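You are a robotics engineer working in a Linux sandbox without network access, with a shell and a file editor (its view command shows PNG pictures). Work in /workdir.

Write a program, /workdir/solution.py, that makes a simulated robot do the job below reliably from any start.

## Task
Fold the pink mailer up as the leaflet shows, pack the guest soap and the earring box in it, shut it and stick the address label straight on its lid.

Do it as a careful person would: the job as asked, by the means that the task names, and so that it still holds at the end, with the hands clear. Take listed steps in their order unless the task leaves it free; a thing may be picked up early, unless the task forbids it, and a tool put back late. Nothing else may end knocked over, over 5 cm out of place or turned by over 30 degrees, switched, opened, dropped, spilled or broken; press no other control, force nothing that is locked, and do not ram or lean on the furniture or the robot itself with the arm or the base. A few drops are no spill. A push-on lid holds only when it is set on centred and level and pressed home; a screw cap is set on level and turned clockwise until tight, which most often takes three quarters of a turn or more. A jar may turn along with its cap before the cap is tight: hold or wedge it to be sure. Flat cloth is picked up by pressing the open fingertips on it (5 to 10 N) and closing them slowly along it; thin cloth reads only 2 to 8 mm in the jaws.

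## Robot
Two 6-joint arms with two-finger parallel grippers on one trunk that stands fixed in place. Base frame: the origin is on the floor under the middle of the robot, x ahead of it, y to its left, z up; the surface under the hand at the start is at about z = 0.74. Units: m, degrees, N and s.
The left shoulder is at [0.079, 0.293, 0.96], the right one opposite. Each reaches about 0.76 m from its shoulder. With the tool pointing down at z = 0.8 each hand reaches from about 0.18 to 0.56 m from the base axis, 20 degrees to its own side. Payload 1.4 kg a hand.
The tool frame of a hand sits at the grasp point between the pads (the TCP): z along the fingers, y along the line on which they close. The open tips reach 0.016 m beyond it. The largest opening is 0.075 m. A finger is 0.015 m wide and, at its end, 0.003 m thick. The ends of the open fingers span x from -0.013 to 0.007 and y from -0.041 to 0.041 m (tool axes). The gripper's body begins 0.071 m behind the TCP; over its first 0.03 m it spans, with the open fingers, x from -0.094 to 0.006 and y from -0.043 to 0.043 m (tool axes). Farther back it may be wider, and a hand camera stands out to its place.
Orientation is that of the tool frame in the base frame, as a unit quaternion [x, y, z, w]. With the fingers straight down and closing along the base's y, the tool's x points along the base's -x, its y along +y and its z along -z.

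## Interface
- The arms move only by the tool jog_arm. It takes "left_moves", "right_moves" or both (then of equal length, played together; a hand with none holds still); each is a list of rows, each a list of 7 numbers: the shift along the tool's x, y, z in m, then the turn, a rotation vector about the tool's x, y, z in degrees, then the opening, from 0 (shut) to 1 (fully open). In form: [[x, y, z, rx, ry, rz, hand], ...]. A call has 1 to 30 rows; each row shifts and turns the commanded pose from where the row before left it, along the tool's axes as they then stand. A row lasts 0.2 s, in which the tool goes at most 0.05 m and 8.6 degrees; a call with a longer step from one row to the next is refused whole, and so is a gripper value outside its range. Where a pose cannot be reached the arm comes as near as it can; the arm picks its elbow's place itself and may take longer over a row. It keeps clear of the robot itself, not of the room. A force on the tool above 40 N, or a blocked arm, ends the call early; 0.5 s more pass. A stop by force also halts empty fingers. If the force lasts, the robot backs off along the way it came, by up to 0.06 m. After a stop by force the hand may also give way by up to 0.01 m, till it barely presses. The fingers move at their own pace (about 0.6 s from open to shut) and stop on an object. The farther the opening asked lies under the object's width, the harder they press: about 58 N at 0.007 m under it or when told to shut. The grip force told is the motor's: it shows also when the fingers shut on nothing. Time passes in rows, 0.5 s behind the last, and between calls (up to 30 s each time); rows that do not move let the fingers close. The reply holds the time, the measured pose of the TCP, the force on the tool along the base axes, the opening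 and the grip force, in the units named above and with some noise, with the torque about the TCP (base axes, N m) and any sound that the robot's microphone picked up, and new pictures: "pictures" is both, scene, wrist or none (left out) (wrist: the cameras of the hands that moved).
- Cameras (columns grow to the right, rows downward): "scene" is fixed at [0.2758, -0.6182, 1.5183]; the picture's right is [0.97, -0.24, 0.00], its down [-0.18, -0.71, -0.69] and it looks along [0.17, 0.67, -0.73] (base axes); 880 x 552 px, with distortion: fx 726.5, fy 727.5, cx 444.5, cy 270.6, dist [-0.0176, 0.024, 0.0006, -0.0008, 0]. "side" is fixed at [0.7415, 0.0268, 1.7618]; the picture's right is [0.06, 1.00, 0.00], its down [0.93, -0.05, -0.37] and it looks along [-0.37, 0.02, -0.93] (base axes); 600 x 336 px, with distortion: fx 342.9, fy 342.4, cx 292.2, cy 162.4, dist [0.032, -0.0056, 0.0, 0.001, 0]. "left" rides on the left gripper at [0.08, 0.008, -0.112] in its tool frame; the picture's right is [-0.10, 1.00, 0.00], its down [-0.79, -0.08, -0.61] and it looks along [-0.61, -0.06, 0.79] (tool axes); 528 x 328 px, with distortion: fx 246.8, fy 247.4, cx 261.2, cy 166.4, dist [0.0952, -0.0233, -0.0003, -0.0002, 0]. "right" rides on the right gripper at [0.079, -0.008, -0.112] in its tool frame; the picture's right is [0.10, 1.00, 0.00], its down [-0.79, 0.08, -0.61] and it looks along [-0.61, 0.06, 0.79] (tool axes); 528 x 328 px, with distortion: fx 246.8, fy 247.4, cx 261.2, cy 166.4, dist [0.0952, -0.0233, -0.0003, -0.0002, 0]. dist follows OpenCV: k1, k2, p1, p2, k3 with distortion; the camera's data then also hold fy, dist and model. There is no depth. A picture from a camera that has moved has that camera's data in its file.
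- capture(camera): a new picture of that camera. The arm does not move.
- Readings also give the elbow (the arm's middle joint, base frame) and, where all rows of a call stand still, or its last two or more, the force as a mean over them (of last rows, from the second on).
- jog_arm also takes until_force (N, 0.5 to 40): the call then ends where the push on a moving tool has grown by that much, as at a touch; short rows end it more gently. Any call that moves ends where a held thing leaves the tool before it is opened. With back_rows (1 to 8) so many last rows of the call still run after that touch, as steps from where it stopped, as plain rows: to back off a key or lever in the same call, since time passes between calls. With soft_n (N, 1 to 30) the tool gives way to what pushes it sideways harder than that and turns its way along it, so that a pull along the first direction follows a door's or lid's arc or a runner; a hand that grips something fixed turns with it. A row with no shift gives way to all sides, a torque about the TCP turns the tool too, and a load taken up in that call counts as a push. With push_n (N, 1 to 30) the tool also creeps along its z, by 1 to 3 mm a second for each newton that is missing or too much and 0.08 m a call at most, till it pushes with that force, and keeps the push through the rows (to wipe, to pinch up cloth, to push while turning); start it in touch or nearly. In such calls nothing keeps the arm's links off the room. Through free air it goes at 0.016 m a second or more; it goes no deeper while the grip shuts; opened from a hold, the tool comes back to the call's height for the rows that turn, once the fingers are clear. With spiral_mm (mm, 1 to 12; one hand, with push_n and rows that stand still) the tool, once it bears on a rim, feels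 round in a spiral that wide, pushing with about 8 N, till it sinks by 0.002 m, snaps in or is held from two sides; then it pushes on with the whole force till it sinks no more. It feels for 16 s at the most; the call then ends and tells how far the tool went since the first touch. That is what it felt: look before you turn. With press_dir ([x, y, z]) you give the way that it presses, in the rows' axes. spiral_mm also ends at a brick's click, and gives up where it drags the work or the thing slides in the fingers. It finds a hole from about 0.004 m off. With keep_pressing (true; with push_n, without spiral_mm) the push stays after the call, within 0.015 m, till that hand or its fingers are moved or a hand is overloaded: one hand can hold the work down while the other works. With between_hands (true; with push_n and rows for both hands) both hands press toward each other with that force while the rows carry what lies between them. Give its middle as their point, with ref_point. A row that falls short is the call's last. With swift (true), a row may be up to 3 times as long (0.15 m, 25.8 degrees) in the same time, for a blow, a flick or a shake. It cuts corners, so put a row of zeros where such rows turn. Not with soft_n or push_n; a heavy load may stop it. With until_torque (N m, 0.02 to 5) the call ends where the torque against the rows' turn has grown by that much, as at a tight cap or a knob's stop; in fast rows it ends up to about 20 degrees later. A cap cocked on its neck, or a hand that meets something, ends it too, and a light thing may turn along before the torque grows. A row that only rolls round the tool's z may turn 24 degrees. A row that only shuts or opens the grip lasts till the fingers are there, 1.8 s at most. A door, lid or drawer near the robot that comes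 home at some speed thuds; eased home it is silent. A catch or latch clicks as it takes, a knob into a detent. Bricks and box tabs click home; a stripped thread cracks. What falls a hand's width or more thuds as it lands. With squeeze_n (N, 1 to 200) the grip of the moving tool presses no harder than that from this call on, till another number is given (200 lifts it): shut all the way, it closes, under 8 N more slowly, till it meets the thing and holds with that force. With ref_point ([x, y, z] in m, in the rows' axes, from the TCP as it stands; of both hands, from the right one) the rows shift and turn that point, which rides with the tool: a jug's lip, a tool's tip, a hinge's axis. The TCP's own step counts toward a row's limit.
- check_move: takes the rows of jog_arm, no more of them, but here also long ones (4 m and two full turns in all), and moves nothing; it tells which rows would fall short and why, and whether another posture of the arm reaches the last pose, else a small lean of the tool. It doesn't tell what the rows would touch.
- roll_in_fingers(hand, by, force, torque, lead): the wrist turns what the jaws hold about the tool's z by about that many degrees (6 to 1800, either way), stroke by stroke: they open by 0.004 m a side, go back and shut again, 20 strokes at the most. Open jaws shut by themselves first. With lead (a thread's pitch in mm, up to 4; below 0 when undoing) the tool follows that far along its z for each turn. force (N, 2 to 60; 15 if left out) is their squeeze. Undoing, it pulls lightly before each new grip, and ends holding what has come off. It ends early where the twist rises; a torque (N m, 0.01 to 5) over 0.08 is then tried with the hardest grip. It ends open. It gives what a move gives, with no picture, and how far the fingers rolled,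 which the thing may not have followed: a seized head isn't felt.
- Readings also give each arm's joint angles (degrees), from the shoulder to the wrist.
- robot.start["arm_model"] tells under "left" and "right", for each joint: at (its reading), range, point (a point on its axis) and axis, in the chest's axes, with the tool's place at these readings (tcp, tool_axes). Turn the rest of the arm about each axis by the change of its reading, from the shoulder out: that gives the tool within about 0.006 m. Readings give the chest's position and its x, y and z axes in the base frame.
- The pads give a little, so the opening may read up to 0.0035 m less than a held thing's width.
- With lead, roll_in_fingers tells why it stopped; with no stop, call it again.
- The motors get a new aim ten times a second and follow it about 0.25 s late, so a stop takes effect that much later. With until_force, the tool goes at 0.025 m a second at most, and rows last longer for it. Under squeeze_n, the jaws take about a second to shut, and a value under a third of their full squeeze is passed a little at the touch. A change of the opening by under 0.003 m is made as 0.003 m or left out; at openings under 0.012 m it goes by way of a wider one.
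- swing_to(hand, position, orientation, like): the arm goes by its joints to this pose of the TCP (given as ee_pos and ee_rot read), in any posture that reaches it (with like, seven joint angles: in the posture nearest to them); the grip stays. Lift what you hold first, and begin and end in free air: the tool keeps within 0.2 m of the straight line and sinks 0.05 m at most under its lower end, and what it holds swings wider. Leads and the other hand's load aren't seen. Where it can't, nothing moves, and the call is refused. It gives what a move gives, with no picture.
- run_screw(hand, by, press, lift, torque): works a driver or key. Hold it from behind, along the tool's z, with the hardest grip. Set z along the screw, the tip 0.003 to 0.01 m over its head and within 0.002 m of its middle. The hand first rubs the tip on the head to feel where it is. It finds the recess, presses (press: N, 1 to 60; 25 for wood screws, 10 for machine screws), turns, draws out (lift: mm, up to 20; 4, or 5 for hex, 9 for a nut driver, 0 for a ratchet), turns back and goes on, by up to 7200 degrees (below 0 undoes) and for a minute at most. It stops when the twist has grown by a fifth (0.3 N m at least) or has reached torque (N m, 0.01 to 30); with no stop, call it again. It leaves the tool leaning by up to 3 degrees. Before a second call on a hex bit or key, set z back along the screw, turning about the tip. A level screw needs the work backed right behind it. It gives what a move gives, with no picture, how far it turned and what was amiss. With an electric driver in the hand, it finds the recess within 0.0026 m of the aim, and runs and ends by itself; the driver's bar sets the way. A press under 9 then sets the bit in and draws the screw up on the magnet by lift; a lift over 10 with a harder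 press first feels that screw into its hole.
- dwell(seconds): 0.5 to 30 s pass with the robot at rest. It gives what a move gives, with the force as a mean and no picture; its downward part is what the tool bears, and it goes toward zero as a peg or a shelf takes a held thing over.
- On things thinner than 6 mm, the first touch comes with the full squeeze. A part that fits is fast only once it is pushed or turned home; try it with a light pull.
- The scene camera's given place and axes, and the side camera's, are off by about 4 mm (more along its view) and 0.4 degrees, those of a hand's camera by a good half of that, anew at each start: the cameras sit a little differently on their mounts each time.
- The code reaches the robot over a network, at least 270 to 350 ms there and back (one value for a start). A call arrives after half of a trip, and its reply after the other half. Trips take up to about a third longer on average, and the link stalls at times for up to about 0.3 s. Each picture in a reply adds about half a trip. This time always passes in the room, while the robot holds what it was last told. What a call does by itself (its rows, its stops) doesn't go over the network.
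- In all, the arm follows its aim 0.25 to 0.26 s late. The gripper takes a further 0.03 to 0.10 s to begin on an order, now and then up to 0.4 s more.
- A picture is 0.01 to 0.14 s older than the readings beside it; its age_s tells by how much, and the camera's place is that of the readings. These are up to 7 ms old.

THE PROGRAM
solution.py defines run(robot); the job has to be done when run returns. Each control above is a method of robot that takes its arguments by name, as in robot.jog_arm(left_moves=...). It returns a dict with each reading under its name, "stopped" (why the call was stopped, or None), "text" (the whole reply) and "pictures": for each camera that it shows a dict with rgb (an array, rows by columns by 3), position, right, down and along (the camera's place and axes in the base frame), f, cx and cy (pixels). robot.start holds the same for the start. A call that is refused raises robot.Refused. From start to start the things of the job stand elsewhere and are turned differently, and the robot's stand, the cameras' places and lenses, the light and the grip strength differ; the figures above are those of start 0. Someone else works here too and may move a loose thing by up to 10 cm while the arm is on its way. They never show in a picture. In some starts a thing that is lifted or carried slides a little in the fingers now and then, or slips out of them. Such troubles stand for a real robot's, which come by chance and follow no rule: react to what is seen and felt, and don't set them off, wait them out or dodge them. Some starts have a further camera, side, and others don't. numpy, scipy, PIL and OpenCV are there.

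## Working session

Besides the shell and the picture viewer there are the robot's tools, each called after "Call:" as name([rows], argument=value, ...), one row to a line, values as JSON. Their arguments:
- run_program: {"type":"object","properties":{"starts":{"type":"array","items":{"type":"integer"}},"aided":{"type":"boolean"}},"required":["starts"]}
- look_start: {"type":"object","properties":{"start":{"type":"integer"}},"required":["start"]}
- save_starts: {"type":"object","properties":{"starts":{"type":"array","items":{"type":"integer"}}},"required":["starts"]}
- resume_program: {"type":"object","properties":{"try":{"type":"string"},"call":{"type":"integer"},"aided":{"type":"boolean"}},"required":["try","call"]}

Start 0 reads:
clock: 0.0
left_ee_pos: [0.352, 0.1784, 0.9558]
left_ee_rot: [0.005, 1.0, -0.005, 0.002]
left_contact_force: [-0.9, 0.2, 0.1]
left_moment: [-0.01, 0.02, 0.02]
left_width: 0.075
left_grasp_force: 0.0
left_joint angles: [19.7, 18.5, 0.0, 88.4, 72.7, 89.5, 19.2]
left_elbow: [0.1579, 0.2651, 1.21]
right_ee_pos: [0.2686, -0.0592, 0.9938]
right_ee_rot: [-0.003, 1.0, -0.001, 0.004]
right_contact_force: [-0.2, -0.3, 0.5]
right_moment: [0.02, 0.0, 0.01]
right_width: 0.075
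right_grasp_force: 0.1
right_joint angles: [43.9, 16.9, 0.0, 81.9, 80.9, 90.4, 43.5]
right_elbow: [0.13, -0.233, 1.2129]
chest position: [0.0001, -0.0002, 0.9601]
chest axes: [[1.0, -0.0004, 0.0], [0.0004, 1.0, 0.0], [0.0, 0.0, 1.0]]
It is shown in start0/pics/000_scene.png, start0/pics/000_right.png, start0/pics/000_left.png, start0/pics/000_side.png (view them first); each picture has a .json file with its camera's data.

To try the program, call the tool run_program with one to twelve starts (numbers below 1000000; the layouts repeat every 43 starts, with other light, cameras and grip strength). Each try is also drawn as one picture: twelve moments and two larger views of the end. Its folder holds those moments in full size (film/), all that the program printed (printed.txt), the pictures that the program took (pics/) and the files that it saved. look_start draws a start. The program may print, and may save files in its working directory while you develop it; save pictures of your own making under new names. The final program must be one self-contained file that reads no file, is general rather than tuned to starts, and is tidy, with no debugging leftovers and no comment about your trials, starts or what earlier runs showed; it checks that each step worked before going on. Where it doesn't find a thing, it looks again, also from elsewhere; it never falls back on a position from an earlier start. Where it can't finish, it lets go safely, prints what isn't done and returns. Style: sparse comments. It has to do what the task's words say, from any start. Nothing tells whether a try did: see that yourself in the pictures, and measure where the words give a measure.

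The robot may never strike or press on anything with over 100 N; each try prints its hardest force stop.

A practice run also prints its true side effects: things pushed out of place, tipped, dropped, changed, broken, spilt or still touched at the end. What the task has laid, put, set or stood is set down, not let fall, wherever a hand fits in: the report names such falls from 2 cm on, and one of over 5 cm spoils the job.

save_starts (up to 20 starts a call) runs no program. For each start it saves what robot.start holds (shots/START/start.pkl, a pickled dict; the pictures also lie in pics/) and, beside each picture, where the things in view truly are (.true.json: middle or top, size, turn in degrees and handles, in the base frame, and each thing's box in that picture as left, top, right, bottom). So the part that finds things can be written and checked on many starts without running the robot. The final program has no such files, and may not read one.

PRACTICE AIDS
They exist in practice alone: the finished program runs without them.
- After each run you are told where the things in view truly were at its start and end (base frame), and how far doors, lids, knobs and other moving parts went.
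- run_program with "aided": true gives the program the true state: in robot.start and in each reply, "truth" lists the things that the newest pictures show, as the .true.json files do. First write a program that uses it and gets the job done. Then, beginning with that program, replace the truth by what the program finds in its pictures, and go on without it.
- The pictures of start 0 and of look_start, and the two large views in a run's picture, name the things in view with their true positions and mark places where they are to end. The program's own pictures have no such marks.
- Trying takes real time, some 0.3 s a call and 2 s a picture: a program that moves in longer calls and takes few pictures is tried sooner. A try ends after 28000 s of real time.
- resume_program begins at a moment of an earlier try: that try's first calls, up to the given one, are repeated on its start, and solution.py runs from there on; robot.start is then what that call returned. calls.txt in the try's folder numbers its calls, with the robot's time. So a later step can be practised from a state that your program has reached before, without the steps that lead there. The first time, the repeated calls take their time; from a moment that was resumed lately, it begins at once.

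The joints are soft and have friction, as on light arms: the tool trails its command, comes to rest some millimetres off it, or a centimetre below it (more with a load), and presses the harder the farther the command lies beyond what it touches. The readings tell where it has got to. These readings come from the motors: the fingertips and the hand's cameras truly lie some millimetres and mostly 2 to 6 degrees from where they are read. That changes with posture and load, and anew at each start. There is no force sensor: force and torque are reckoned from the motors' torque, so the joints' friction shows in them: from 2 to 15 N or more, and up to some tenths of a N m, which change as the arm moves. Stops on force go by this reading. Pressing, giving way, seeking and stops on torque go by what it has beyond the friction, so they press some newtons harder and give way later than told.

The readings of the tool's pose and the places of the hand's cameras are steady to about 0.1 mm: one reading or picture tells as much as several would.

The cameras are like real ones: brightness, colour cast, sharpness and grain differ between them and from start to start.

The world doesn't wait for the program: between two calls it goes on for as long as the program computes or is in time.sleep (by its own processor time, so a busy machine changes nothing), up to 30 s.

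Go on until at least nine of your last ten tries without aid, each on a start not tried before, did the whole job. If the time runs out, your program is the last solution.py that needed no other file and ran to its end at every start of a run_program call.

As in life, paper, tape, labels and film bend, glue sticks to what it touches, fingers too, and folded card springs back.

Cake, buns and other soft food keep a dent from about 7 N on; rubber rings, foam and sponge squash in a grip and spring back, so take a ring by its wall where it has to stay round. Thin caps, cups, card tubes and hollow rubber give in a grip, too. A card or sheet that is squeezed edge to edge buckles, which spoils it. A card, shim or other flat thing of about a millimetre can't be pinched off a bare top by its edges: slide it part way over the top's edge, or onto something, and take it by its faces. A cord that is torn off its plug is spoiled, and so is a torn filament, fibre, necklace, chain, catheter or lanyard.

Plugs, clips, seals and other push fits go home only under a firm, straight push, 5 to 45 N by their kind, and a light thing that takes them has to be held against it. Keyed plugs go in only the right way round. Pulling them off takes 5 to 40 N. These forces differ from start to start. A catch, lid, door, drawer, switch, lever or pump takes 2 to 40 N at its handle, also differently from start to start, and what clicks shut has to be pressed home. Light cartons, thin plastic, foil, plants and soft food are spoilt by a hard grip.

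```bash
cd /workdir && ls -laR . | head -50 && cat start0/pics/*.json
```

```text
.:
total 16
drwxr-xr-x  4 agent agent 4096 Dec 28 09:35 .
drwxr-xr-x 22 root  root  4096 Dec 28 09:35 ..
drwxr-xr-x  2 agent agent 4096 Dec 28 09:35 pics
drwxr-xr-x  3 agent agent 4096 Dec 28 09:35 start0

./pics:
total 8
drwxr-xr-x 2 agent agent 4096 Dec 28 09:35 .
drwxr-xr-x 4 agent agent 4096 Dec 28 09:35 ..

./start0:
total 12
drwxr-xr-x 3 agent agent 4096 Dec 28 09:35 .
drwxr-xr-x 4 agent agent 4096 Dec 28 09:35 ..
drwxr-xr-x 2 agent agent 4096 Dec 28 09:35 pics

./start0/pics:
total 1564
drwxr-xr-x 2 agent agent   4096 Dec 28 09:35 .
drwxr-xr-x 3 agent agent   4096 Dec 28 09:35 ..
-rw-r--r-- 1 agent agent    277 Jan  1  1970 000_left.json
-rw-r--r-- 1 agent agent 245786 Jan  1  1970 000_left.png
-rw-r--r-- 1 agent agent    280 Jan  1  1970 000_right.json
-rw-r--r-- 1 agent agent 238652 Jan  1  1970 000_right.png
-rw-r--r-- 1 agent agent    276 Jan  1  1970 000_scene.json
-rw-r--r-- 1 agent agent 770313 Jan  1  1970 000_scene.png
-rw-r--r-- 1 agent agent    270 Jan  1  1970 000_side.json
-rw-r--r-- 1 agent agent 311108 Jan  1  1970 000_side.png
{"position": [0.2726, 0.188, 1.0676], "right": [0.1087, 0.994, -0.0089], "down": [0.7841, -0.0802, 0.6153], "along": [0.611, -0.0739, -0.7882], "f": 246.8, "cx": 261.2, "cy": 166.4, "fy": 247.4, "dist": [0.0952, -0.0233, -0.0003, -0.0002, 0], "model": "radial", "age_s": 0.104}{"position": [0.1886, -0.0683, 1.1052], "right": [-0.1029, 0.9946, -0.0007], "down": [0.7811, 0.0813, 0.6191], "along": [0.6158, 0.0632, -0.7854], "f": 246.8, "cx": 261.2, "cy": 166.4, "fy": 247.4, "dist": [0.0952, -0.0233, -0.0003, -0.0002, 0], "model": "radial", "age_s": 0.103}{"position": [0.2758, -0.6182, 1.5183], "right": [0.9705, -0.2411, 0.0], "down": [-0.1755, -0.7065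, -0.6856], "along": [0.1653, 0.6654, -0.728], "f": 726.5, "cx": 444.5, "cy": 270.6, "fy": 727.5, "dist": [-0.0176, 0.024, 0.0006, -0.0008, 0], "model": "radial", "age_s": 0.105}{"position": [0.7415, 0.0268, 1.7618], "right": [0.0557, 0.9984, 0.0], "down": [0.9276, -0.0518, -0.3699], "along": [-0.3693, 0.0206, -0.9291], "f": 342.9, "cx": 292.2, "cy": 162.4, "fy": 342.4, "dist": [0.032, -0.0056, 0.0, 0.001, 0], "model": "radial", "age_s": 0.104}
```

View /workdir/start0/pics/000_scene.png

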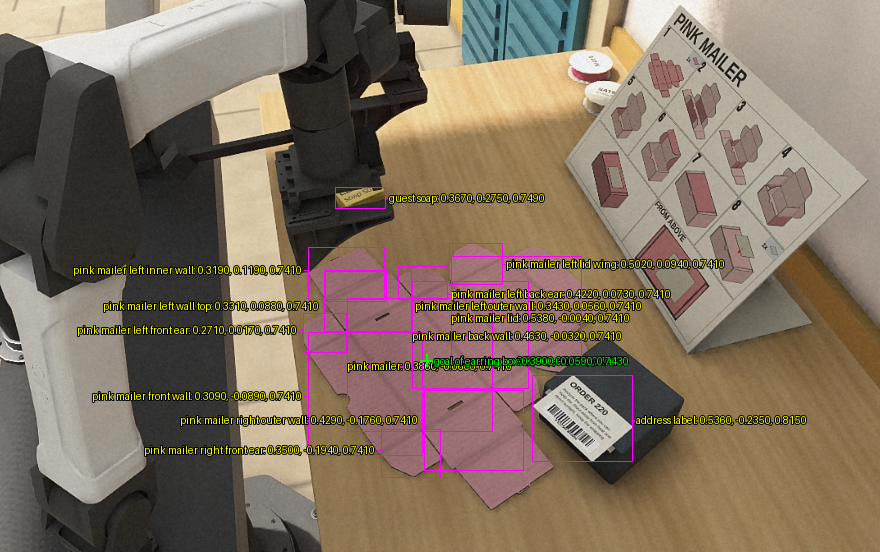

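View /workdir/start0/pics/000_right.png

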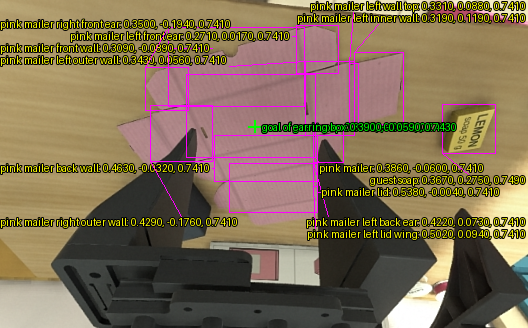

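View /workdir/start0/pics/000_left.png

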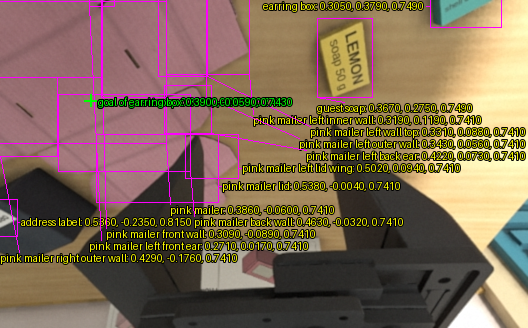

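View /workdir/start0/pics/000_side.png

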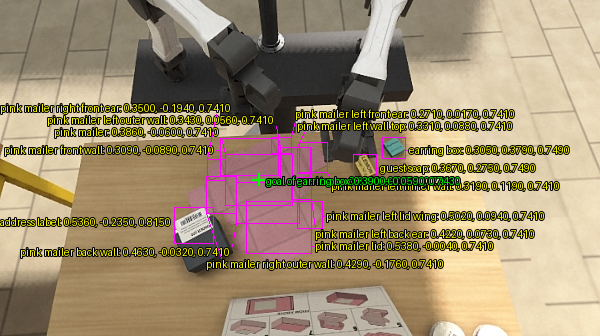

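Call:
save_starts(starts=[0,1,2,3,4,5,6,7,8,9,10,11,12,13,14,15,16,17,18,19])

```text
shots/0: start.pkl, pics/000_scene.true.json, pics/000_right.true.json, pics/000_left.true.json, pics/000_side.true.json
shots/1: start.pkl, pics/000_scene.true.json, pics/000_right.true.json, pics/000_left.true.json, pics/000_side.true.json
shots/2: start.pkl, pics/000_scene.true.json, pics/000_right.true.json, pics/000_left.true.json, pics/000_side.true.json
shots/3: start.pkl, pics/000_scene.true.json, pics/000_right.true.json, pics/000_left.true.json, pics/000_side.true.json
shots/4: start.pkl, pics/000_scene.true.json, pics/000_right.true.json, pics/000_left.true.json, pics/000_side.true.json
shots/5: start.pkl, pics/000_scene.true.json, pics/000_right.true.json, pics/000_left.true.json, pics/000_side.true.json
shots/6: start.pkl, pics/000_scene.true.json, pics/000_right.true.json, pics/000_left.true.json, pics/000_side.true.json
shots/7: start.pkl, pics/000_scene.true.json, pics/000_right.true.json, pics/000_left.true.json, pics/000_side.true.json
shots/8: start.pkl, pics/000_scene.true.json, pics/000_right.true.json, pics/000_left.true.json, pics/000_side.true.json
shots/9: start.pkl, pics/000_scene.true.json, pics/000_right.true.json, pics/000_left.true.json, pics/000_side.true.json
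shots/10: start.pkl, pics/000_scene.true.json, pics/000_right.true.json, pics/000_left.true.json, pics/000_side.true.json
shots/11: start.pkl, pics/000_scene.true.json, pics/000_right.true.json, pics/000_left.true.json, pics/000_side.true.json
shots/12: start.pkl, pics/000_scene.true.json, pics/000_right.true.json, pics/000_left.true.json, pics/000_side.true.json
shots/13: start.pkl, pics/000_scene.true.json, pics/000_right.true.json, pics/000_left.true.json, pics/000_side.true.json
shots/14: start.pkl, pics/000_scene.true.json, pics/000_right.true.json, pics/000_left.true.json, pics/000_side.true.json
shots/15: start.pkl, pics/000_scene.true.json, pics/000_right.true.json, pics/000_left.true.json, pics/000_side.true.json
shots/16: start.pkl, pics/000_scene.true.json, pics/000_right.true.json, pics/000_left.true.json, pics/000_side.true.json
shots/17: start.pkl, pics/000_scene.true.json, pics/000_right.true.json, pics/000_left.true.json, pics/000_side.true.json
shots/18: start.pkl, pics/000_scene.true.json, pics/000_right.true.json, pics/000_left.true.json, pics/000_side.true.json
shots/19: start.pkl, pics/000_scene.true.json, pics/000_right.true.json, pics/000_left.true.json, pics/000_side.true.json
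```

```bash
cd /workdir && ls -R shots | head -40; ls pics | head; nproc; free -g; python3 -c "import sys; print(sys.version)"; pip list 2>/dev/null
```

```text
shots:
0
1
10
11
12
13
14
15
16
17
18
19
2
3
4
5
6
7
8
9

shots/0:
pics
start.pkl

shots/0/pics:
000_left.json
000_left.png
000_left.true.json
000_right.json
000_right.png
000_right.true.json
000_scene.json
000_scene.png
000_scene.true.json
000_side.json
000_side.png
000_side.true.json

2
               total        used        free      shared  buff/cache   available
Mem:               3           0           3           0           0           3
Swap:              0           0           0
3.13.15 (main, Aug  5 2026, 12:25:43) [GCC 15.3.0]
```

```bash
cd /workdir && cat shots/0/pics/000_scene.true.json; echo; python3 -c "
import pickle,numpy, scipy, cv2, PIL
print(numpy.__version__, scipy.__version__, cv2.__version__, PIL.__version__)
s=pickle.load(open('shots/0/start.pkl','rb'))
for k,v in s.items():
    if k=='pictures':
        for c,p in v.items(): print(c,{a:(b if a!='rgb' else b.shape) for a,b in p.items()})
    else: print(k,':',v)
"; python3 -c "import matplotlib" ; python3 -c "import mujoco"
```

```text
{"time_s": 0.0, "things": [{"name": "pink mailer", "centre": [0.386, -0.06, 0.741], "size": [0.186, 0.103, 0.003], "yaw": -70.0, "tilt": 0, "foot_top_z": [0.74, 0.743], "box": [347, 298, 492, 431]}, {"name": "guest soap", "centre": [0.367, 0.275, 0.749], "size": [0.07, 0.045, 0.018], "yaw": 19.0, "tilt": 0, "foot_top_z": [0.74, 0.758], "box": [335, 187, 385, 208]}, {"name": "pink mailer inside", "top": [0.39, -0.059, 0.743], "size": [0.142, 0.076], "yaw": -70.0}, {"name": "earring box", "centre": [0.305, 0.379, 0.749], "size": [0.05, 0.05, 0.018], "yaw": 116.0, "tilt": 0, "foot_top_z": [0.74, 0.758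]}, {"name": "address label", "centre": [0.536, -0.235, 0.815], "size": [0.09, 0.066, 0.0], "yaw": -65.0, "tilt": 0, "foot_top_z": [0.815, 0.816], "box": [532, 375, 632, 461]}, {"name": "pink mailer left inner wall", "centre": [0.319, 0.119, 0.741], "handles": [[0.312, 0.14, 0.741]], "moves": "turns", "axis": [0.94, 0.35, 0.0], "pivot": [0.33, 0.091, 0.741], "now": -0.0, "shut_open": [90.0, 0.0], "box": [308, 247, 384, 299]}, {"name": "pink mailer left wall top", "centre": [0.331, 0.088, 0.741], "moves": "turns", "axis": [0.94, 0.35, 0.0], "pivot": [0.332, 0.084, 0.741], "now": -0.0, "shut_open": [90.0, 0.0], "box": [325, 270, 386, 301]}, {"name": "pink mailer left outer wall", "centre": [0.343, 0.056, 0.741], "moves": "turns", "axis": [0.94, 0.35, 0.0], "pivot": [0.353, 0.027, 0.741], "now": -0.0, "shut_open": [90.0, 0.0], "box": [324, 271, 411, 331]}, {"name": "pink mailer left back ear", "centre": [0.422, 0.073, 0.741], "handles": [[0.413, 0.088, 0.741]], "moves": "turns", "axis": [0.94, 0.35, 0.0], "pivot": [0.432, 0.053, 0.741], "now": 0.0, "shut_open": [90.0, 0.0], "box": [398, 266, 447, 299]}, {"name": "pink mailer front wall", "centre": [0.309, -0.089, 0.741], "moves": "turns", "axis": [-0.35, 0.94, 0.0], "pivot": [0.338, -0.078, 0.741], "now": 0.0, "shut_open": [90.0, 0.0], "box": [308, 332, 422, 455]}, {"name": "pink mailer left front ear", "centre": [0.271, 0.017, 0.741], "handles": [[0.269, 0.034, 0.741]], "moves": "turns", "axis": [0.94, 0.35, 0.0], "pivot": [0.277, -0.005, 0.741], "now": -0.0, "shut_open": [90.0, 0.0], "box": [303, 313, 346, 352]}, {"name": "pink mailer left lid wing", "centre": [0.502, 0.094, 0.741], "handles": [[0.504, 0.118, 0.741]], "moves": "turns", "axis": [0.94, 0.35, 0.0], "pivot": [0.508, 0.073, 0.741], "now": 0.0, "shut_open": [90.0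, 0.0], "box": [449, 243, 502, 284]}, {"name": "pink mailer right front ear", "centre": [0.35, -0.194, 0.741], "handles": [[0.359, -0.208, 0.741]], "moves": "turns", "axis": [-0.94, -0.35, 0.0], "pivot": [0.34, -0.173, 0.741], "now": -0.0, "shut_open": [90.0, 0.0], "box": [381, 429, 440, 477]}, {"name": "pink mailer back wall", "centre": [0.463, -0.032, 0.741], "moves": "turns", "axis": [0.35, -0.94, 0.0], "pivot": [0.434, -0.042, 0.741], "now": -0.0, "shut_open": [90.0, 0.0], "box": [412, 281, 528, 388]}, {"name": "pink mailer right outer wall", "centre": [0.429, -0.176, 0.741], "moves": "turns", "axis": [-0.94, -0.35, 0.0], "pivot": [0.418, -0.148, 0.741], "now": -0.0, "shut_open": [90.0, 0.0], "box": [424, 390, 523, 470]}, {"name": "pink mailer lid", "centre": [0.538, -0.004, 0.741], "moves": "turns", "axis": [0.35, -0.94, 0.0], "pivot": [0.491, -0.021, 0.741], "now": -0.0, "shut_open": [90.0, 0.0], "box": [451, 256, 581, 362]}]}
2.3.5 1.16.1 4.12.0 12.3.0
stopped : None
text : clock: 0.0
left_ee_pos: [0.352, 0.1784, 0.9558]
left_ee_rot: [0.005, 1.0, -0.005, 0.002]
left_contact_force: [-0.9, 0.2, 0.1]
left_moment: [-0.01, 0.02, 0.02]
left_width: 0.075
left_grasp_force: 0.0
left_joint angles: [19.7, 18.5, 0.0, 88.4, 72.7, 89.5, 19.2]
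left_elbow: [0.1579, 0.2651, 1.21]
right_ee_pos: [0.2686, -0.0592, 0.9938]
right_ee_rot: [-0.003, 1.0, -0.001, 0.004]
right_contact_force: [-0.2, -0.3, 0.5]
right_moment: [0.02, 0.0, 0.01]
right_width: 0.075
right_grasp_force: 0.1
right_joint angles: [43.9, 16.9, 0.0, 81.9, 80.9, 90.4, 43.5]
right_elbow: [0.13, -0.233, 1.2129]
chest position: [0.0001, -0.0002, 0.9601]
chest axes: [[1.0, -0.0004, 0.0], [0.0004, 1.0, 0.0], [0.0, 0.0, 1.0]]
clock : 0.0
left_ee_pos : [0.352, 0.1784, 0.9558]
left_ee_rot : [0.005, 1.0, -0.005, 0.002]
left_contact_force : [-0.9, 0.2, 0.1]
left_moment : [-0.01, 0.02, 0.02]
left_width : 0.075
left_grasp_force : 0.0
left_joint angles : [19.7, 18.5, 0.0, 88.4, 72.7, 89.5, 19.2]
left_elbow : [0.1579, 0.2651, 1.21]
right_ee_pos : [0.2686, -0.0592, 0.9938]
right_ee_rot : [-0.003, 1.0, -0.001, 0.004]
right_contact_force : [-0.2, -0.3, 0.5]
right_moment : [0.02, 0.0, 0.01]
right_width : 0.075
right_grasp_force : 0.1
right_joint angles : [43.9, 16.9, 0.0, 81.9, 80.9, 90.4, 43.5]
right_elbow : [0.13, -0.233, 1.2129]
chest position : [0.0001, -0.0002, 0.9601]
chest axes : [[1.0, -0.0004, 0.0], [0.0004, 1.0, 0.0], [0.0, 0.0, 1.0]]
scene {'position': array([ 0.2758, -0.6182,  1.5183]), 'right': array([ 0.9705, -0.2411,  0.    ]), 'down': array([-0.1755, -0.7065, -0.6856]), 'along': array([ 0.1653,  0.6654, -0.728 ]), 'f': 726.5, 'cx': 444.5, 'cy': 270.6, 'fy': 727.5, 'dist': array([-0.0176,  0.024 ,  0.0006, -0.0008,  0.    ]), 'model': 'radial', 'age_s': 0.105, 'rgb': (552, 880, 3)}
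right {'position': array([ 0.1886, -0.0683,  1.1052]), 'right': array([-1.029e-01,  9.946e-01, -7.000e-04]), 'down': array([0.7811, 0.0813, 0.6191]), 'along': array([ 0.6158,  0.0632, -0.7854]), 'f': 246.8, 'cx': 261.2, 'cy': 166.4, 'fy': 247.4, 'dist': array([ 0.0952, -0.0233, -0.0003, -0.0002,  0.    ]), 'model': 'radial', 'age_s': 0.103, 'rgb': (328, 528, 3)}
left {'position': array([0.2726, 0.188 , 1.0676]), 'right': array([ 0.1087,  0.994 , -0.0089]), 'down': array([ 0.7841, -0.0802,  0.6153]), 'along': array([ 0.611 , -0.0739, -0.7882]), 'f': 246.8, 'cx': 261.2, 'cy': 166.4, 'fy': 247.4, 'dist': array([ 0.0952, -0.0233, -0.0003, -0.0002,  0.    ]), 'model': 'radial', 'age_s': 0.104, 'rgb': (328, 528, 3)}
side {'position': array([0.7415, 0.0268, 1.7618]), 'right': array([0.0557, 0.9984, 0.    ]), 'down': array([ 0.9276, -0.0518, -0.3699]), 'along': array([-0.3693,  0.0206, -0.9291]), 'f': 342.9, 'cx': 292.2, 'cy': 162.4, 'fy': 342.4, 'dist': array([ 0.032 , -0.0056,  0.    ,  0.001 ,  0.    ]), 'model': 'radial', 'age_s': 0.104, 'rgb': (336, 600, 3)}
arm_model : {'left': {'at': [19.69, 18.51, 0.0, 88.42, 72.68, 89.48, 19.16], 'range': [[-148.0, 173.0], [-88.0, 118.0], [0.0, 0.0], [2.0, 175.0], [-88.0, 88.0], [2.0, 178.0], [-118.0, 118.0]], 'point': [[0.06, 0.3, -0.0409], [0.0788, 0.2932, 0.0], [0.0788, 0.2932, 0.0], [0.1577, 0.265, 0.2503], [0.3949, 0.1801, 0.2364], [0.4325, 0.1667, 0.1626], [0.3955, 0.1796, 0.1271]], 'axis': [[0.0, 0.0, -1.0], [0.3369, 0.9415, 0.0], [0.0, 0.0, 0.0], [0.3369, 0.9415, 0.0], [0.3369, 0.9415, 0.0], [0.9415, -0.3369, 0.0067], [-0.0032, 0.0108, 0.9999]], 'slides': [False, False, False, False, False, False, False], 'tcp': [0.3519, 0.1786, -0.0041], 'tool_axes': [[-1.0, 0.0092, -0.0033], [0.0092, 0.9999, -0.0108], [0.0032, -0.0108, -0.9999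]]}, 'right': {'at': [43.89, 16.87, 0.0, 81.89, 80.92, 90.43, 43.47], 'range': [[-148.0, 173.0], [-88.0, 118.0], [0.0, 0.0], [2.0, 175.0], [-88.0, 88.0], [2.0, 178.0], [-118.0, 118.0]], 'point': [[0.06, -0.3, -0.0409], [0.0744, -0.2861, 0.0], [0.0744, -0.2861, 0.0], [0.1296, -0.233, 0.2526], [0.3107, -0.0588, 0.2746], [0.3395, -0.0312, 0.2009], [0.3114, -0.0586, 0.1653]], 'axis': [[0.0, 0.0, 1.0], [-0.6932, 0.7207, 0.0], [0.0, 0.0, 0.0], [-0.6932, 0.7207, 0.0], [-0.6932, 0.7207, 0.0], [-0.7207, -0.6932, -0.0056], [0.0092, -0.0015, -1.0]], 'slides': [False, False, False, False, False, False, False], 'tcp': [0.2686, -0.0591, 0.0339], 'tool_axes': [[-0.9999, -0.0072, -0.0092], [-0.0072, 1.0, -0.0016], [0.0092, -0.0015, -1.0]]}}Traceback (most recent call last):
  File "<string>", line 1, in <module>
    import matplotlib
ModuleNotFoundError: No module named 'matplotlib'
```

View /workdir/shots/0/pics/000_scene.png

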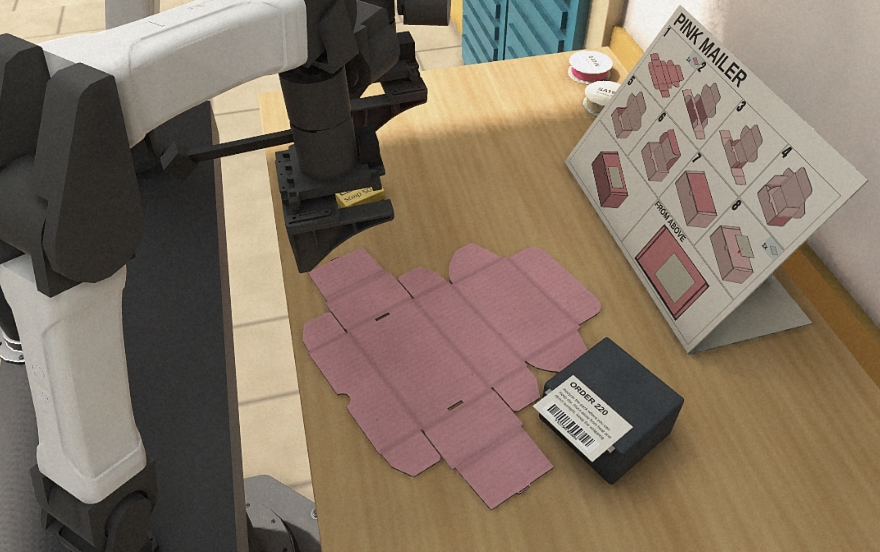

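```bash
cd /workdir && mkdir -p dev out && python3 -c "
import cv2, numpy as np
ims=[cv2.imread(f'shots/{i}/pics/000_scene.png') for i in range(20)]
print([im.shape for im in ims])
for k in range(0,20,4):
    g=np.vstack([np.hstack(ims[k:k+2]),np.hstack(ims[k+2:k+4])])
    cv2.imwrite(f'out/g{k}.png',g)
im=ims[0]
src=np.float32([[681,5],[867,178],[690,352],[565,162]])
dst=np.float32([[0,0],[1000,0],[1000,900],[0,900]])
H=cv2.getPerspectiveTransform(src,dst)
cv2.imwrite('out/leaf.png',cv2.warpPerspective(im,H,(1000,900),flags=cv2.INTER_CUBIC))
"; python3 -c "import mujoco; print(mujoco.__version__)"; python3 -m pip list 2>/dev/null | head -40
```

```text
[(552, 880, 3), (552, 880, 3), (552, 880, 3), (552, 880, 3), (552, 880, 3), (552, 880, 3), (552, 880, 3), (552, 880, 3), (552, 880, 3), (552, 880, 3), (552, 880, 3), (552, 880, 3), (552, 880, 3), (552, 880, 3), (552, 880, 3), (552, 880, 3), (552, 880, 3), (552, 880, 3), (552, 880, 3), (552, 880, 3)]
3.10.0
```

View /workdir/out/leaf.png

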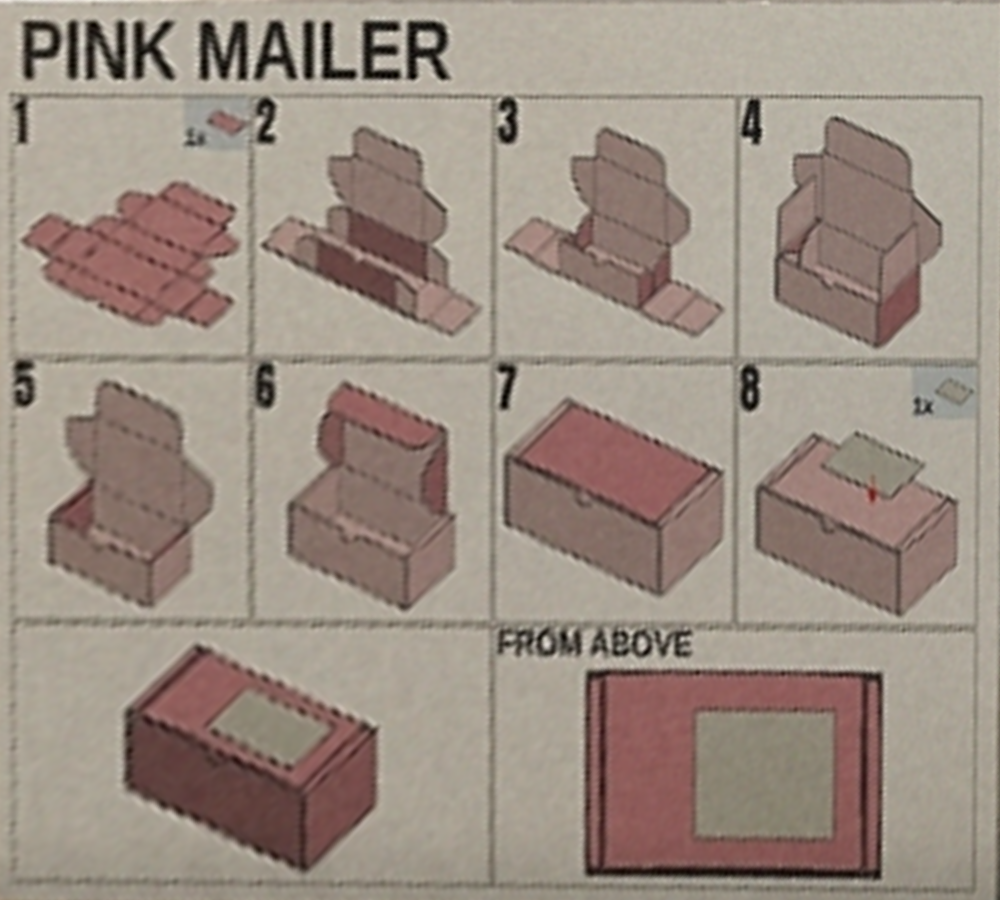

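View /workdir/out/g0.png

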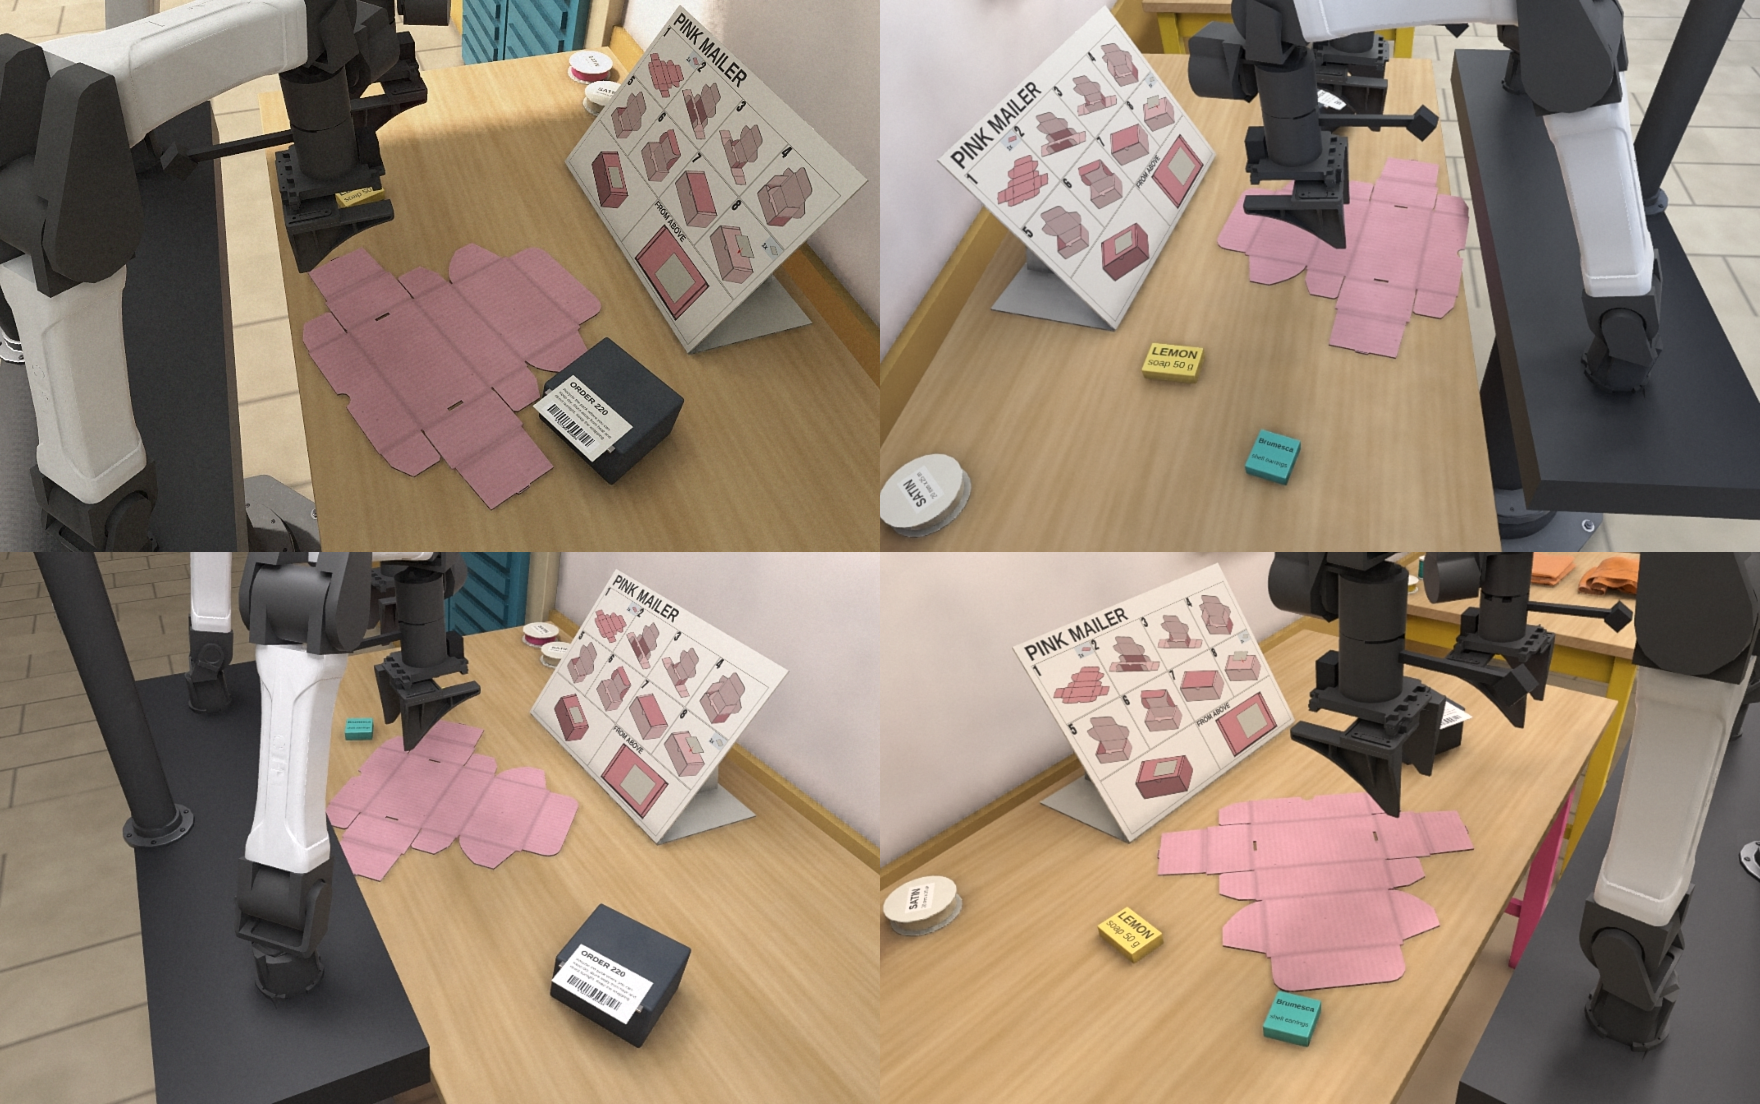

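Call:
save_starts(starts=[20,21,22,23,24,25,26,27,28,29,30,31,32,33,34,35,36,37,38,39])

```text
shots/20: start.pkl, pics/000_scene.true.json, pics/000_right.true.json, pics/000_left.true.json, pics/000_side.true.json
shots/21: start.pkl, pics/000_scene.true.json, pics/000_right.true.json, pics/000_left.true.json, pics/000_side.true.json
shots/22: start.pkl, pics/000_scene.true.json, pics/000_right.true.json, pics/000_left.true.json, pics/000_side.true.json
shots/23: start.pkl, pics/000_scene.true.json, pics/000_right.true.json, pics/000_left.true.json, pics/000_side.true.json
shots/24: start.pkl, pics/000_scene.true.json, pics/000_right.true.json, pics/000_left.true.json, pics/000_side.true.json
shots/25: start.pkl, pics/000_scene.true.json, pics/000_right.true.json, pics/000_left.true.json, pics/000_side.true.json
shots/26: start.pkl, pics/000_scene.true.json, pics/000_right.true.json, pics/000_left.true.json, pics/000_side.true.json
shots/27: start.pkl, pics/000_scene.true.json, pics/000_right.true.json, pics/000_left.true.json, pics/000_side.true.json
shots/28: start.pkl, pics/000_scene.true.json, pics/000_right.true.json, pics/000_left.true.json, pics/000_side.true.json
shots/29: start.pkl, pics/000_scene.true.json, pics/000_right.true.json, pics/000_left.true.json, pics/000_side.true.json
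shots/30: start.pkl, pics/000_scene.true.json, pics/000_right.true.json, pics/000_left.true.json, pics/000_side.true.json
shots/31: start.pkl, pics/000_scene.true.json, pics/000_right.true.json, pics/000_left.true.json, pics/000_side.true.json
shots/32: start.pkl, pics/000_scene.true.json, pics/000_right.true.json, pics/000_left.true.json, pics/000_side.true.json
shots/33: start.pkl, pics/000_scene.true.json, pics/000_right.true.json, pics/000_left.true.json, pics/000_side.true.json
shots/34: start.pkl, pics/000_scene.true.json, pics/000_right.true.json, pics/000_left.true.json, pics/000_side.true.json
shots/35: start.pkl, pics/000_scene.true.json, pics/000_right.true.json, pics/000_left.true.json, pics/000_side.true.json
shots/36: start.pkl, pics/000_scene.true.json, pics/000_right.true.json, pics/000_left.true.json, pics/000_side.true.json
shots/37: start.pkl, pics/000_scene.true.json, pics/000_right.true.json, pics/000_left.true.json, pics/000_side.true.json
shots/38: start.pkl, pics/000_scene.true.json, pics/000_right.true.json, pics/000_left.true.json, pics/000_side.true.json
shots/39: start.pkl, pics/000_scene.true.json, pics/000_right.true.json, pics/000_left.true.json, pics/000_side.true.json
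```

Call:
save_starts(starts=[40,41,42,43,44,45,86,87])

```text
shots/40: start.pkl, pics/000_scene.true.json, pics/000_right.true.json, pics/000_left.true.json, pics/000_side.true.json
shots/41: start.pkl, pics/000_scene.true.json, pics/000_right.true.json, pics/000_left.true.json, pics/000_side.true.json
shots/42: start.pkl, pics/000_scene.true.json, pics/000_right.true.json, pics/000_left.true.json, pics/000_side.true.json
shots/43: start.pkl, pics/000_scene.true.json, pics/000_right.true.json, pics/000_left.true.json, pics/000_side.true.json
shots/44: start.pkl, pics/000_scene.true.json, pics/000_right.true.json, pics/000_left.true.json, pics/000_side.true.json
shots/45: start.pkl, pics/000_scene.true.json, pics/000_right.true.json, pics/000_left.true.json, pics/000_side.true.json
shots/86: start.pkl, pics/000_scene.true.json, pics/000_right.true.json, pics/000_left.true.json, pics/000_side.true.json
shots/87: start.pkl, pics/000_scene.true.json, pics/000_right.true.json, pics/000_left.true.json, pics/000_side.true.json
```

```bash
cd /workdir && cat > dev/summ.py <<'E'
import json,glob,pickle,sys,os
for i in sorted(int(d) for d in os.listdir('shots')):
    T={}
    for f in glob.glob(f'shots/{i}/pics/*.true.json'):
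        for t in json.load(open(f))['things']: T[t['name']]=t
    s=pickle.load(open(f'shots/{i}/start.pkl','rb'))
    def d(n):
        t=T.get(n)
        return '   -   ' if t is None else f"{t['centre'][0]:.3f},{t['centre'][1]:+.3f},{t['centre'][2]:.3f} {t['yaw']:+4.0f}"
    m=T.get('pink mailer'); fw=T.get('pink mailer front wall'); bw=T.get('pink mailer back wall')
    import math
    h=None
    if bw: h=math.degrees(math.atan2(bw['centre'][1]-m['centre'][1],bw['centre'][0]-m['centre'][0]))
    elif fw: h=math.degrees(math.atan2(-fw['centre'][1]+m['centre'][1],-fw['centre'][0]+m['centre'][0]))
    print(i,'M',d('pink mailer'),m['size'],f'back {h:+.0f}','| S',d('guest soap'),'| E',d('earring box'),'| L',d('address label'),'| cam',[round(float(x),2) for x in s['pictures']['scene']['position']],'side' in s['pictures'])
E
python3 dev/summ.py
```

```text
0 M 0.386,-0.060,0.741  -70 [0.186, 0.103, 0.003] back +20 | S 0.367,+0.275,0.749  +19 | E 0.305,+0.379,0.749 +116 | L 0.536,-0.235,0.815  -65 | cam [0.28, -0.62, 1.52] True
1 M 0.285,-0.017,0.741 -102 [0.186, 0.103, 0.003] back -12 | S 0.574,+0.233,0.749 +175 | E 0.431,+0.361,0.749 +165 | L 0.378,-0.335,0.815 -123 | cam [0.35, 0.73, 1.43] True
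2 M 0.342,+0.098,0.741 -135 [0.186, 0.103, 0.003] back -45 | S 0.487,+0.348,0.749  +20 | E 0.309,+0.302,0.749  -20 | L 0.377,-0.407,0.815  -60 | cam [0.04, -0.77, 1.42] True
3 M 0.505,+0.099,0.741  +38 [0.186, 0.103, 0.003] back +128 | S 0.600,+0.377,0.749 +169 | E 0.363,+0.381,0.749 -165 | L 0.454,-0.205,0.815 -116 | cam [0.09, 0.77, 1.37] True
4 M 0.468,+0.057,0.741 -105 [0.186, 0.103, 0.003] back -15 | S 0.550,+0.389,0.749 +145 | E 0.404,+0.296,0.749 -113 | L 0.543,-0.255,0.815 -104 | cam [0.31, -0.51, 1.56] True
5 M 0.338,+0.148,0.741  -45 [0.186, 0.103, 0.003] back +45 | S 0.392,+0.490,0.749   +5 | E 0.482,+0.453,0.749 +119 | L 0.526,-0.151,0.815  -92 | cam [0.77, 0.74, 1.44] True
6 M 0.460,+0.020,0.741  -66 [0.186, 0.103, 0.003] back +24 | S 0.545,+0.398,0.749 +137 | E 0.434,+0.327,0.749   -9 | L 0.409,-0.360,0.815  -68 | cam [0.38, -0.73, 1.54] True
7 M 0.439,+0.033,0.741 +141 [0.186, 0.103, 0.003] back -130 | S 0.363,+0.273,0.749  +34 | E 0.466,+0.284,0.749  +28 | L 0.463,-0.277,0.815 -122 | cam [0.62, 0.62, 1.47] True
8 M 0.346,-0.045,0.741 +111 [0.186, 0.103, 0.003] back -159 | S 0.435,+0.188,0.749 +100 | E 0.292,+0.264,0.749 +130 | L 0.271,-0.424,0.815 -118 | cam [0.21, -0.8, 1.54] True
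9 M 0.521,-0.014,0.741 +124 [0.186, 0.103, 0.003] back -146 | S 0.468,+0.291,0.749  +93 | E 0.386,+0.201,0.749  +34 | L 0.555,-0.334,0.815  -77 | cam [0.16, 0.67, 1.35] True
10 M 0.408,-0.054,0.741  -53 [0.186, 0.103, 0.003] back +37 | S 0.553,+0.208,0.749 -162 | E 0.470,+0.346,0.749  +92 | L 0.471,-0.454,0.815  -63 | cam [0.94, 0.78, 1.87] True
11 M 0.503,+0.050,0.741 -139 [0.186, 0.103, 0.003] back -49 | S 0.452,+0.371,0.749 -133 | E 0.503,+0.276,0.749 -112 | L 0.579,-0.393,0.815  -94 | cam [0.25, -0.98, 1.74] True
12 M 0.398,-0.013,0.741 -177 [0.186, 0.103, 0.003] back -87 | S 0.582,+0.387,0.749  +40 | E 0.390,+0.296,0.749 -166 | L 0.367,-0.392,0.815  -88 | cam [0.15, -0.77, 1.43] True
13 M 0.351,+0.052,0.741 -112 [0.186, 0.103, 0.003] back -22 | S 0.466,+0.409,0.749 +110 | E 0.607,+0.202,0.749 +167 | L 0.523,-0.252,0.815 -118 | cam [-0.14, 0.93, 1.59] True
14 M 0.297,-0.007,0.741 -126 [0.186, 0.103, 0.003] back -37 | S 0.485,+0.228,0.749 -101 | E 0.320,+0.229,0.749 +180 | L 0.365,-0.405,0.815  -56 | cam [0.05, -0.79, 1.39] True
15 M 0.446,-0.047,0.741  -40 [0.186, 0.103, 0.003] back +50 | S 0.410,+0.249,0.749   -5 | E 0.302,+0.231,0.749  +81 | L 0.310,-0.460,0.815  -62 | cam [-0.01, -0.8, 1.47] True
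16 M 0.402,-0.146,0.741  -65 [0.186, 0.103, 0.003] back +26 | S 0.253,+0.086,0.749  +37 | E 0.350,+0.159,0.749 -101 | L 0.356,-0.455,0.815  -99 | cam [0.0, -1.07, 1.67] True
17 M 0.469,+0.062,0.741 -134 [0.186, 0.103, 0.003] back -44 | S 0.614,+0.309,0.749 -136 | E 0.380,+0.310,0.749 +144 | L 0.422,-0.277,0.815 -107 | cam [0.14, -0.54, 1.56] True
18 M 0.361,-0.016,0.741  -96 [0.186, 0.103, 0.003] back -6 | S 0.591,+0.206,0.749   +6 | E 0.331,+0.255,0.749 -107 | L 0.414,-0.447,0.815 -123 | cam [0.06, 0.76, 1.81] True
19 M 0.544,+0.050,0.741 +102 [0.186, 0.103, 0.003] back -168 | S 0.362,+0.349,0.749 -109 | E 0.579,+0.352,0.749  +69 | L 0.528,-0.346,0.815  -56 | cam [0.07, -0.66, 1.97] True
20 M 0.438,+0.045,0.741  -86 [0.186, 0.103, 0.003] back +3 | S 0.679,+0.220,0.749  +51 | E 0.375,+0.306,0.749  -77 | L 0.610,-0.240,0.815  -64 | cam [0.22, -0.71, 1.36] True
21 M 0.468,-0.017,0.741  +65 [0.186, 0.103, 0.003] back +155 | S 0.475,+0.299,0.749 -138 | E 0.361,+0.304,0.749 -103 | L 0.596,-0.430,0.815  -76 | cam [0.35, -0.81, 1.49] True
22 M 0.379,+0.215,0.741 -107 [0.186, 0.103, 0.003] back -17 | S 0.428,+0.495,0.749 +147 | E 0.252,+0.423,0.749  -30 | L 0.513,-0.212,0.815  -98 | cam [0.76, -0.43, 1.47] True
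23 M 0.394,+0.061,0.741  +21 [0.186, 0.103, 0.003] back +111 | S 0.360,+0.441,0.749  +79 | E 0.266,+0.471,0.749  -45 | L 0.511,-0.209,0.815  -68 | cam [0.87, 0.48, 1.6] True
24 M 0.471,-0.206,0.741  -14 [0.186, 0.103, 0.003] back +76 | S 0.408,+0.128,0.749  +31 | E 0.626,+0.135,0.749  +71 | L 0.423,-0.399,0.815 -107 | cam [0.06, 0.45, 1.62] True
25 M 0.292,+0.095,0.741  -88 [0.186, 0.103, 0.003] back +1 | S 0.449,+0.282,0.749  -14 | E 0.393,+0.404,0.749  +20 | L 0.536,-0.273,0.815 -125 | cam [0.12, 0.77, 1.37] True
26 M 0.469,-0.067,0.741  +64 [0.186, 0.103, 0.003] back +154 | S 0.632,+0.288,0.749 -138 | E 0.535,+0.263,0.749   +6 | L 0.416,-0.362,0.815  -65 | cam [0.49, 0.75, 1.51] True
27 M 0.324,+0.085,0.741 -127 [0.186, 0.103, 0.003] back -38 | S 0.275,+0.401,0.749  +61 | E 0.390,+0.355,0.749 -108 | L 0.452,-0.251,0.815 -107 | cam [0.25, 0.78, 1.5] True
28 M 0.344,-0.091,0.741  -38 [0.186, 0.103, 0.003] back +51 | S 0.411,+0.238,0.749 +111 | E 0.421,+0.360,0.749  +49 | L 0.372,-0.416,0.815  -95 | cam [0.1, 0.66, 1.46] True
29 M 0.415,+0.108,0.741 +166 [0.186, 0.103, 0.003] back -104 | S 0.341,+0.339,0.749 +145 | E 0.240,+0.342,0.749  -66 | L 0.429,-0.306,0.815  -84 | cam [0.24, 0.78, 1.47] True
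30 M 0.277,-0.112,0.741 -138 [0.186, 0.103, 0.003] back -48 | S 0.338,+0.334,0.749  +85 | E 0.496,+0.115,0.749  -86 | L 0.305,-0.491,0.815  -66 | cam [-0.3, 0.47, 1.4] True
31 M 0.438,+0.010,0.741 +134 [0.186, 0.103, 0.003] back -136 | S 0.447,+0.247,0.749 +175 | E 0.397,+0.332,0.749 +160 | L 0.417,-0.363,0.815 -122 | cam [0.79, -0.65, 1.57] True
32 M 0.441,-0.026,0.741 -118 [0.186, 0.103, 0.003] back -28 | S 0.623,+0.189,0.749  +33 | E 0.634,+0.374,0.749 +133 | L 0.568,-0.314,0.815 -115 | cam [0.23, 0.54, 1.68] True
33 M 0.454,-0.019,0.741 -108 [0.186, 0.103, 0.003] back -18 | S 0.618,+0.146,0.749 +142 | E 0.434,+0.263,0.749   +1 | L 0.415,-0.459,0.815  -81 | cam [-0.11, -1.04, 1.59] TrueTraceback (most recent call last):
  File "/workdir/dev/summ.py", line 15, in <module>
    print(i,'M',d('pink mailer'),m['size'],f'back {h:+.0f}','| S',d('guest soap'),'| E',d('earring box'),'| L',d('address label'),'| cam',[round(float(x),2) for x in s['pictures']['scene']['position']],'side' in s['pictures'])
                                                  ^^^^^^^^
TypeError: unsupported format string passed to NoneType.__format__
```

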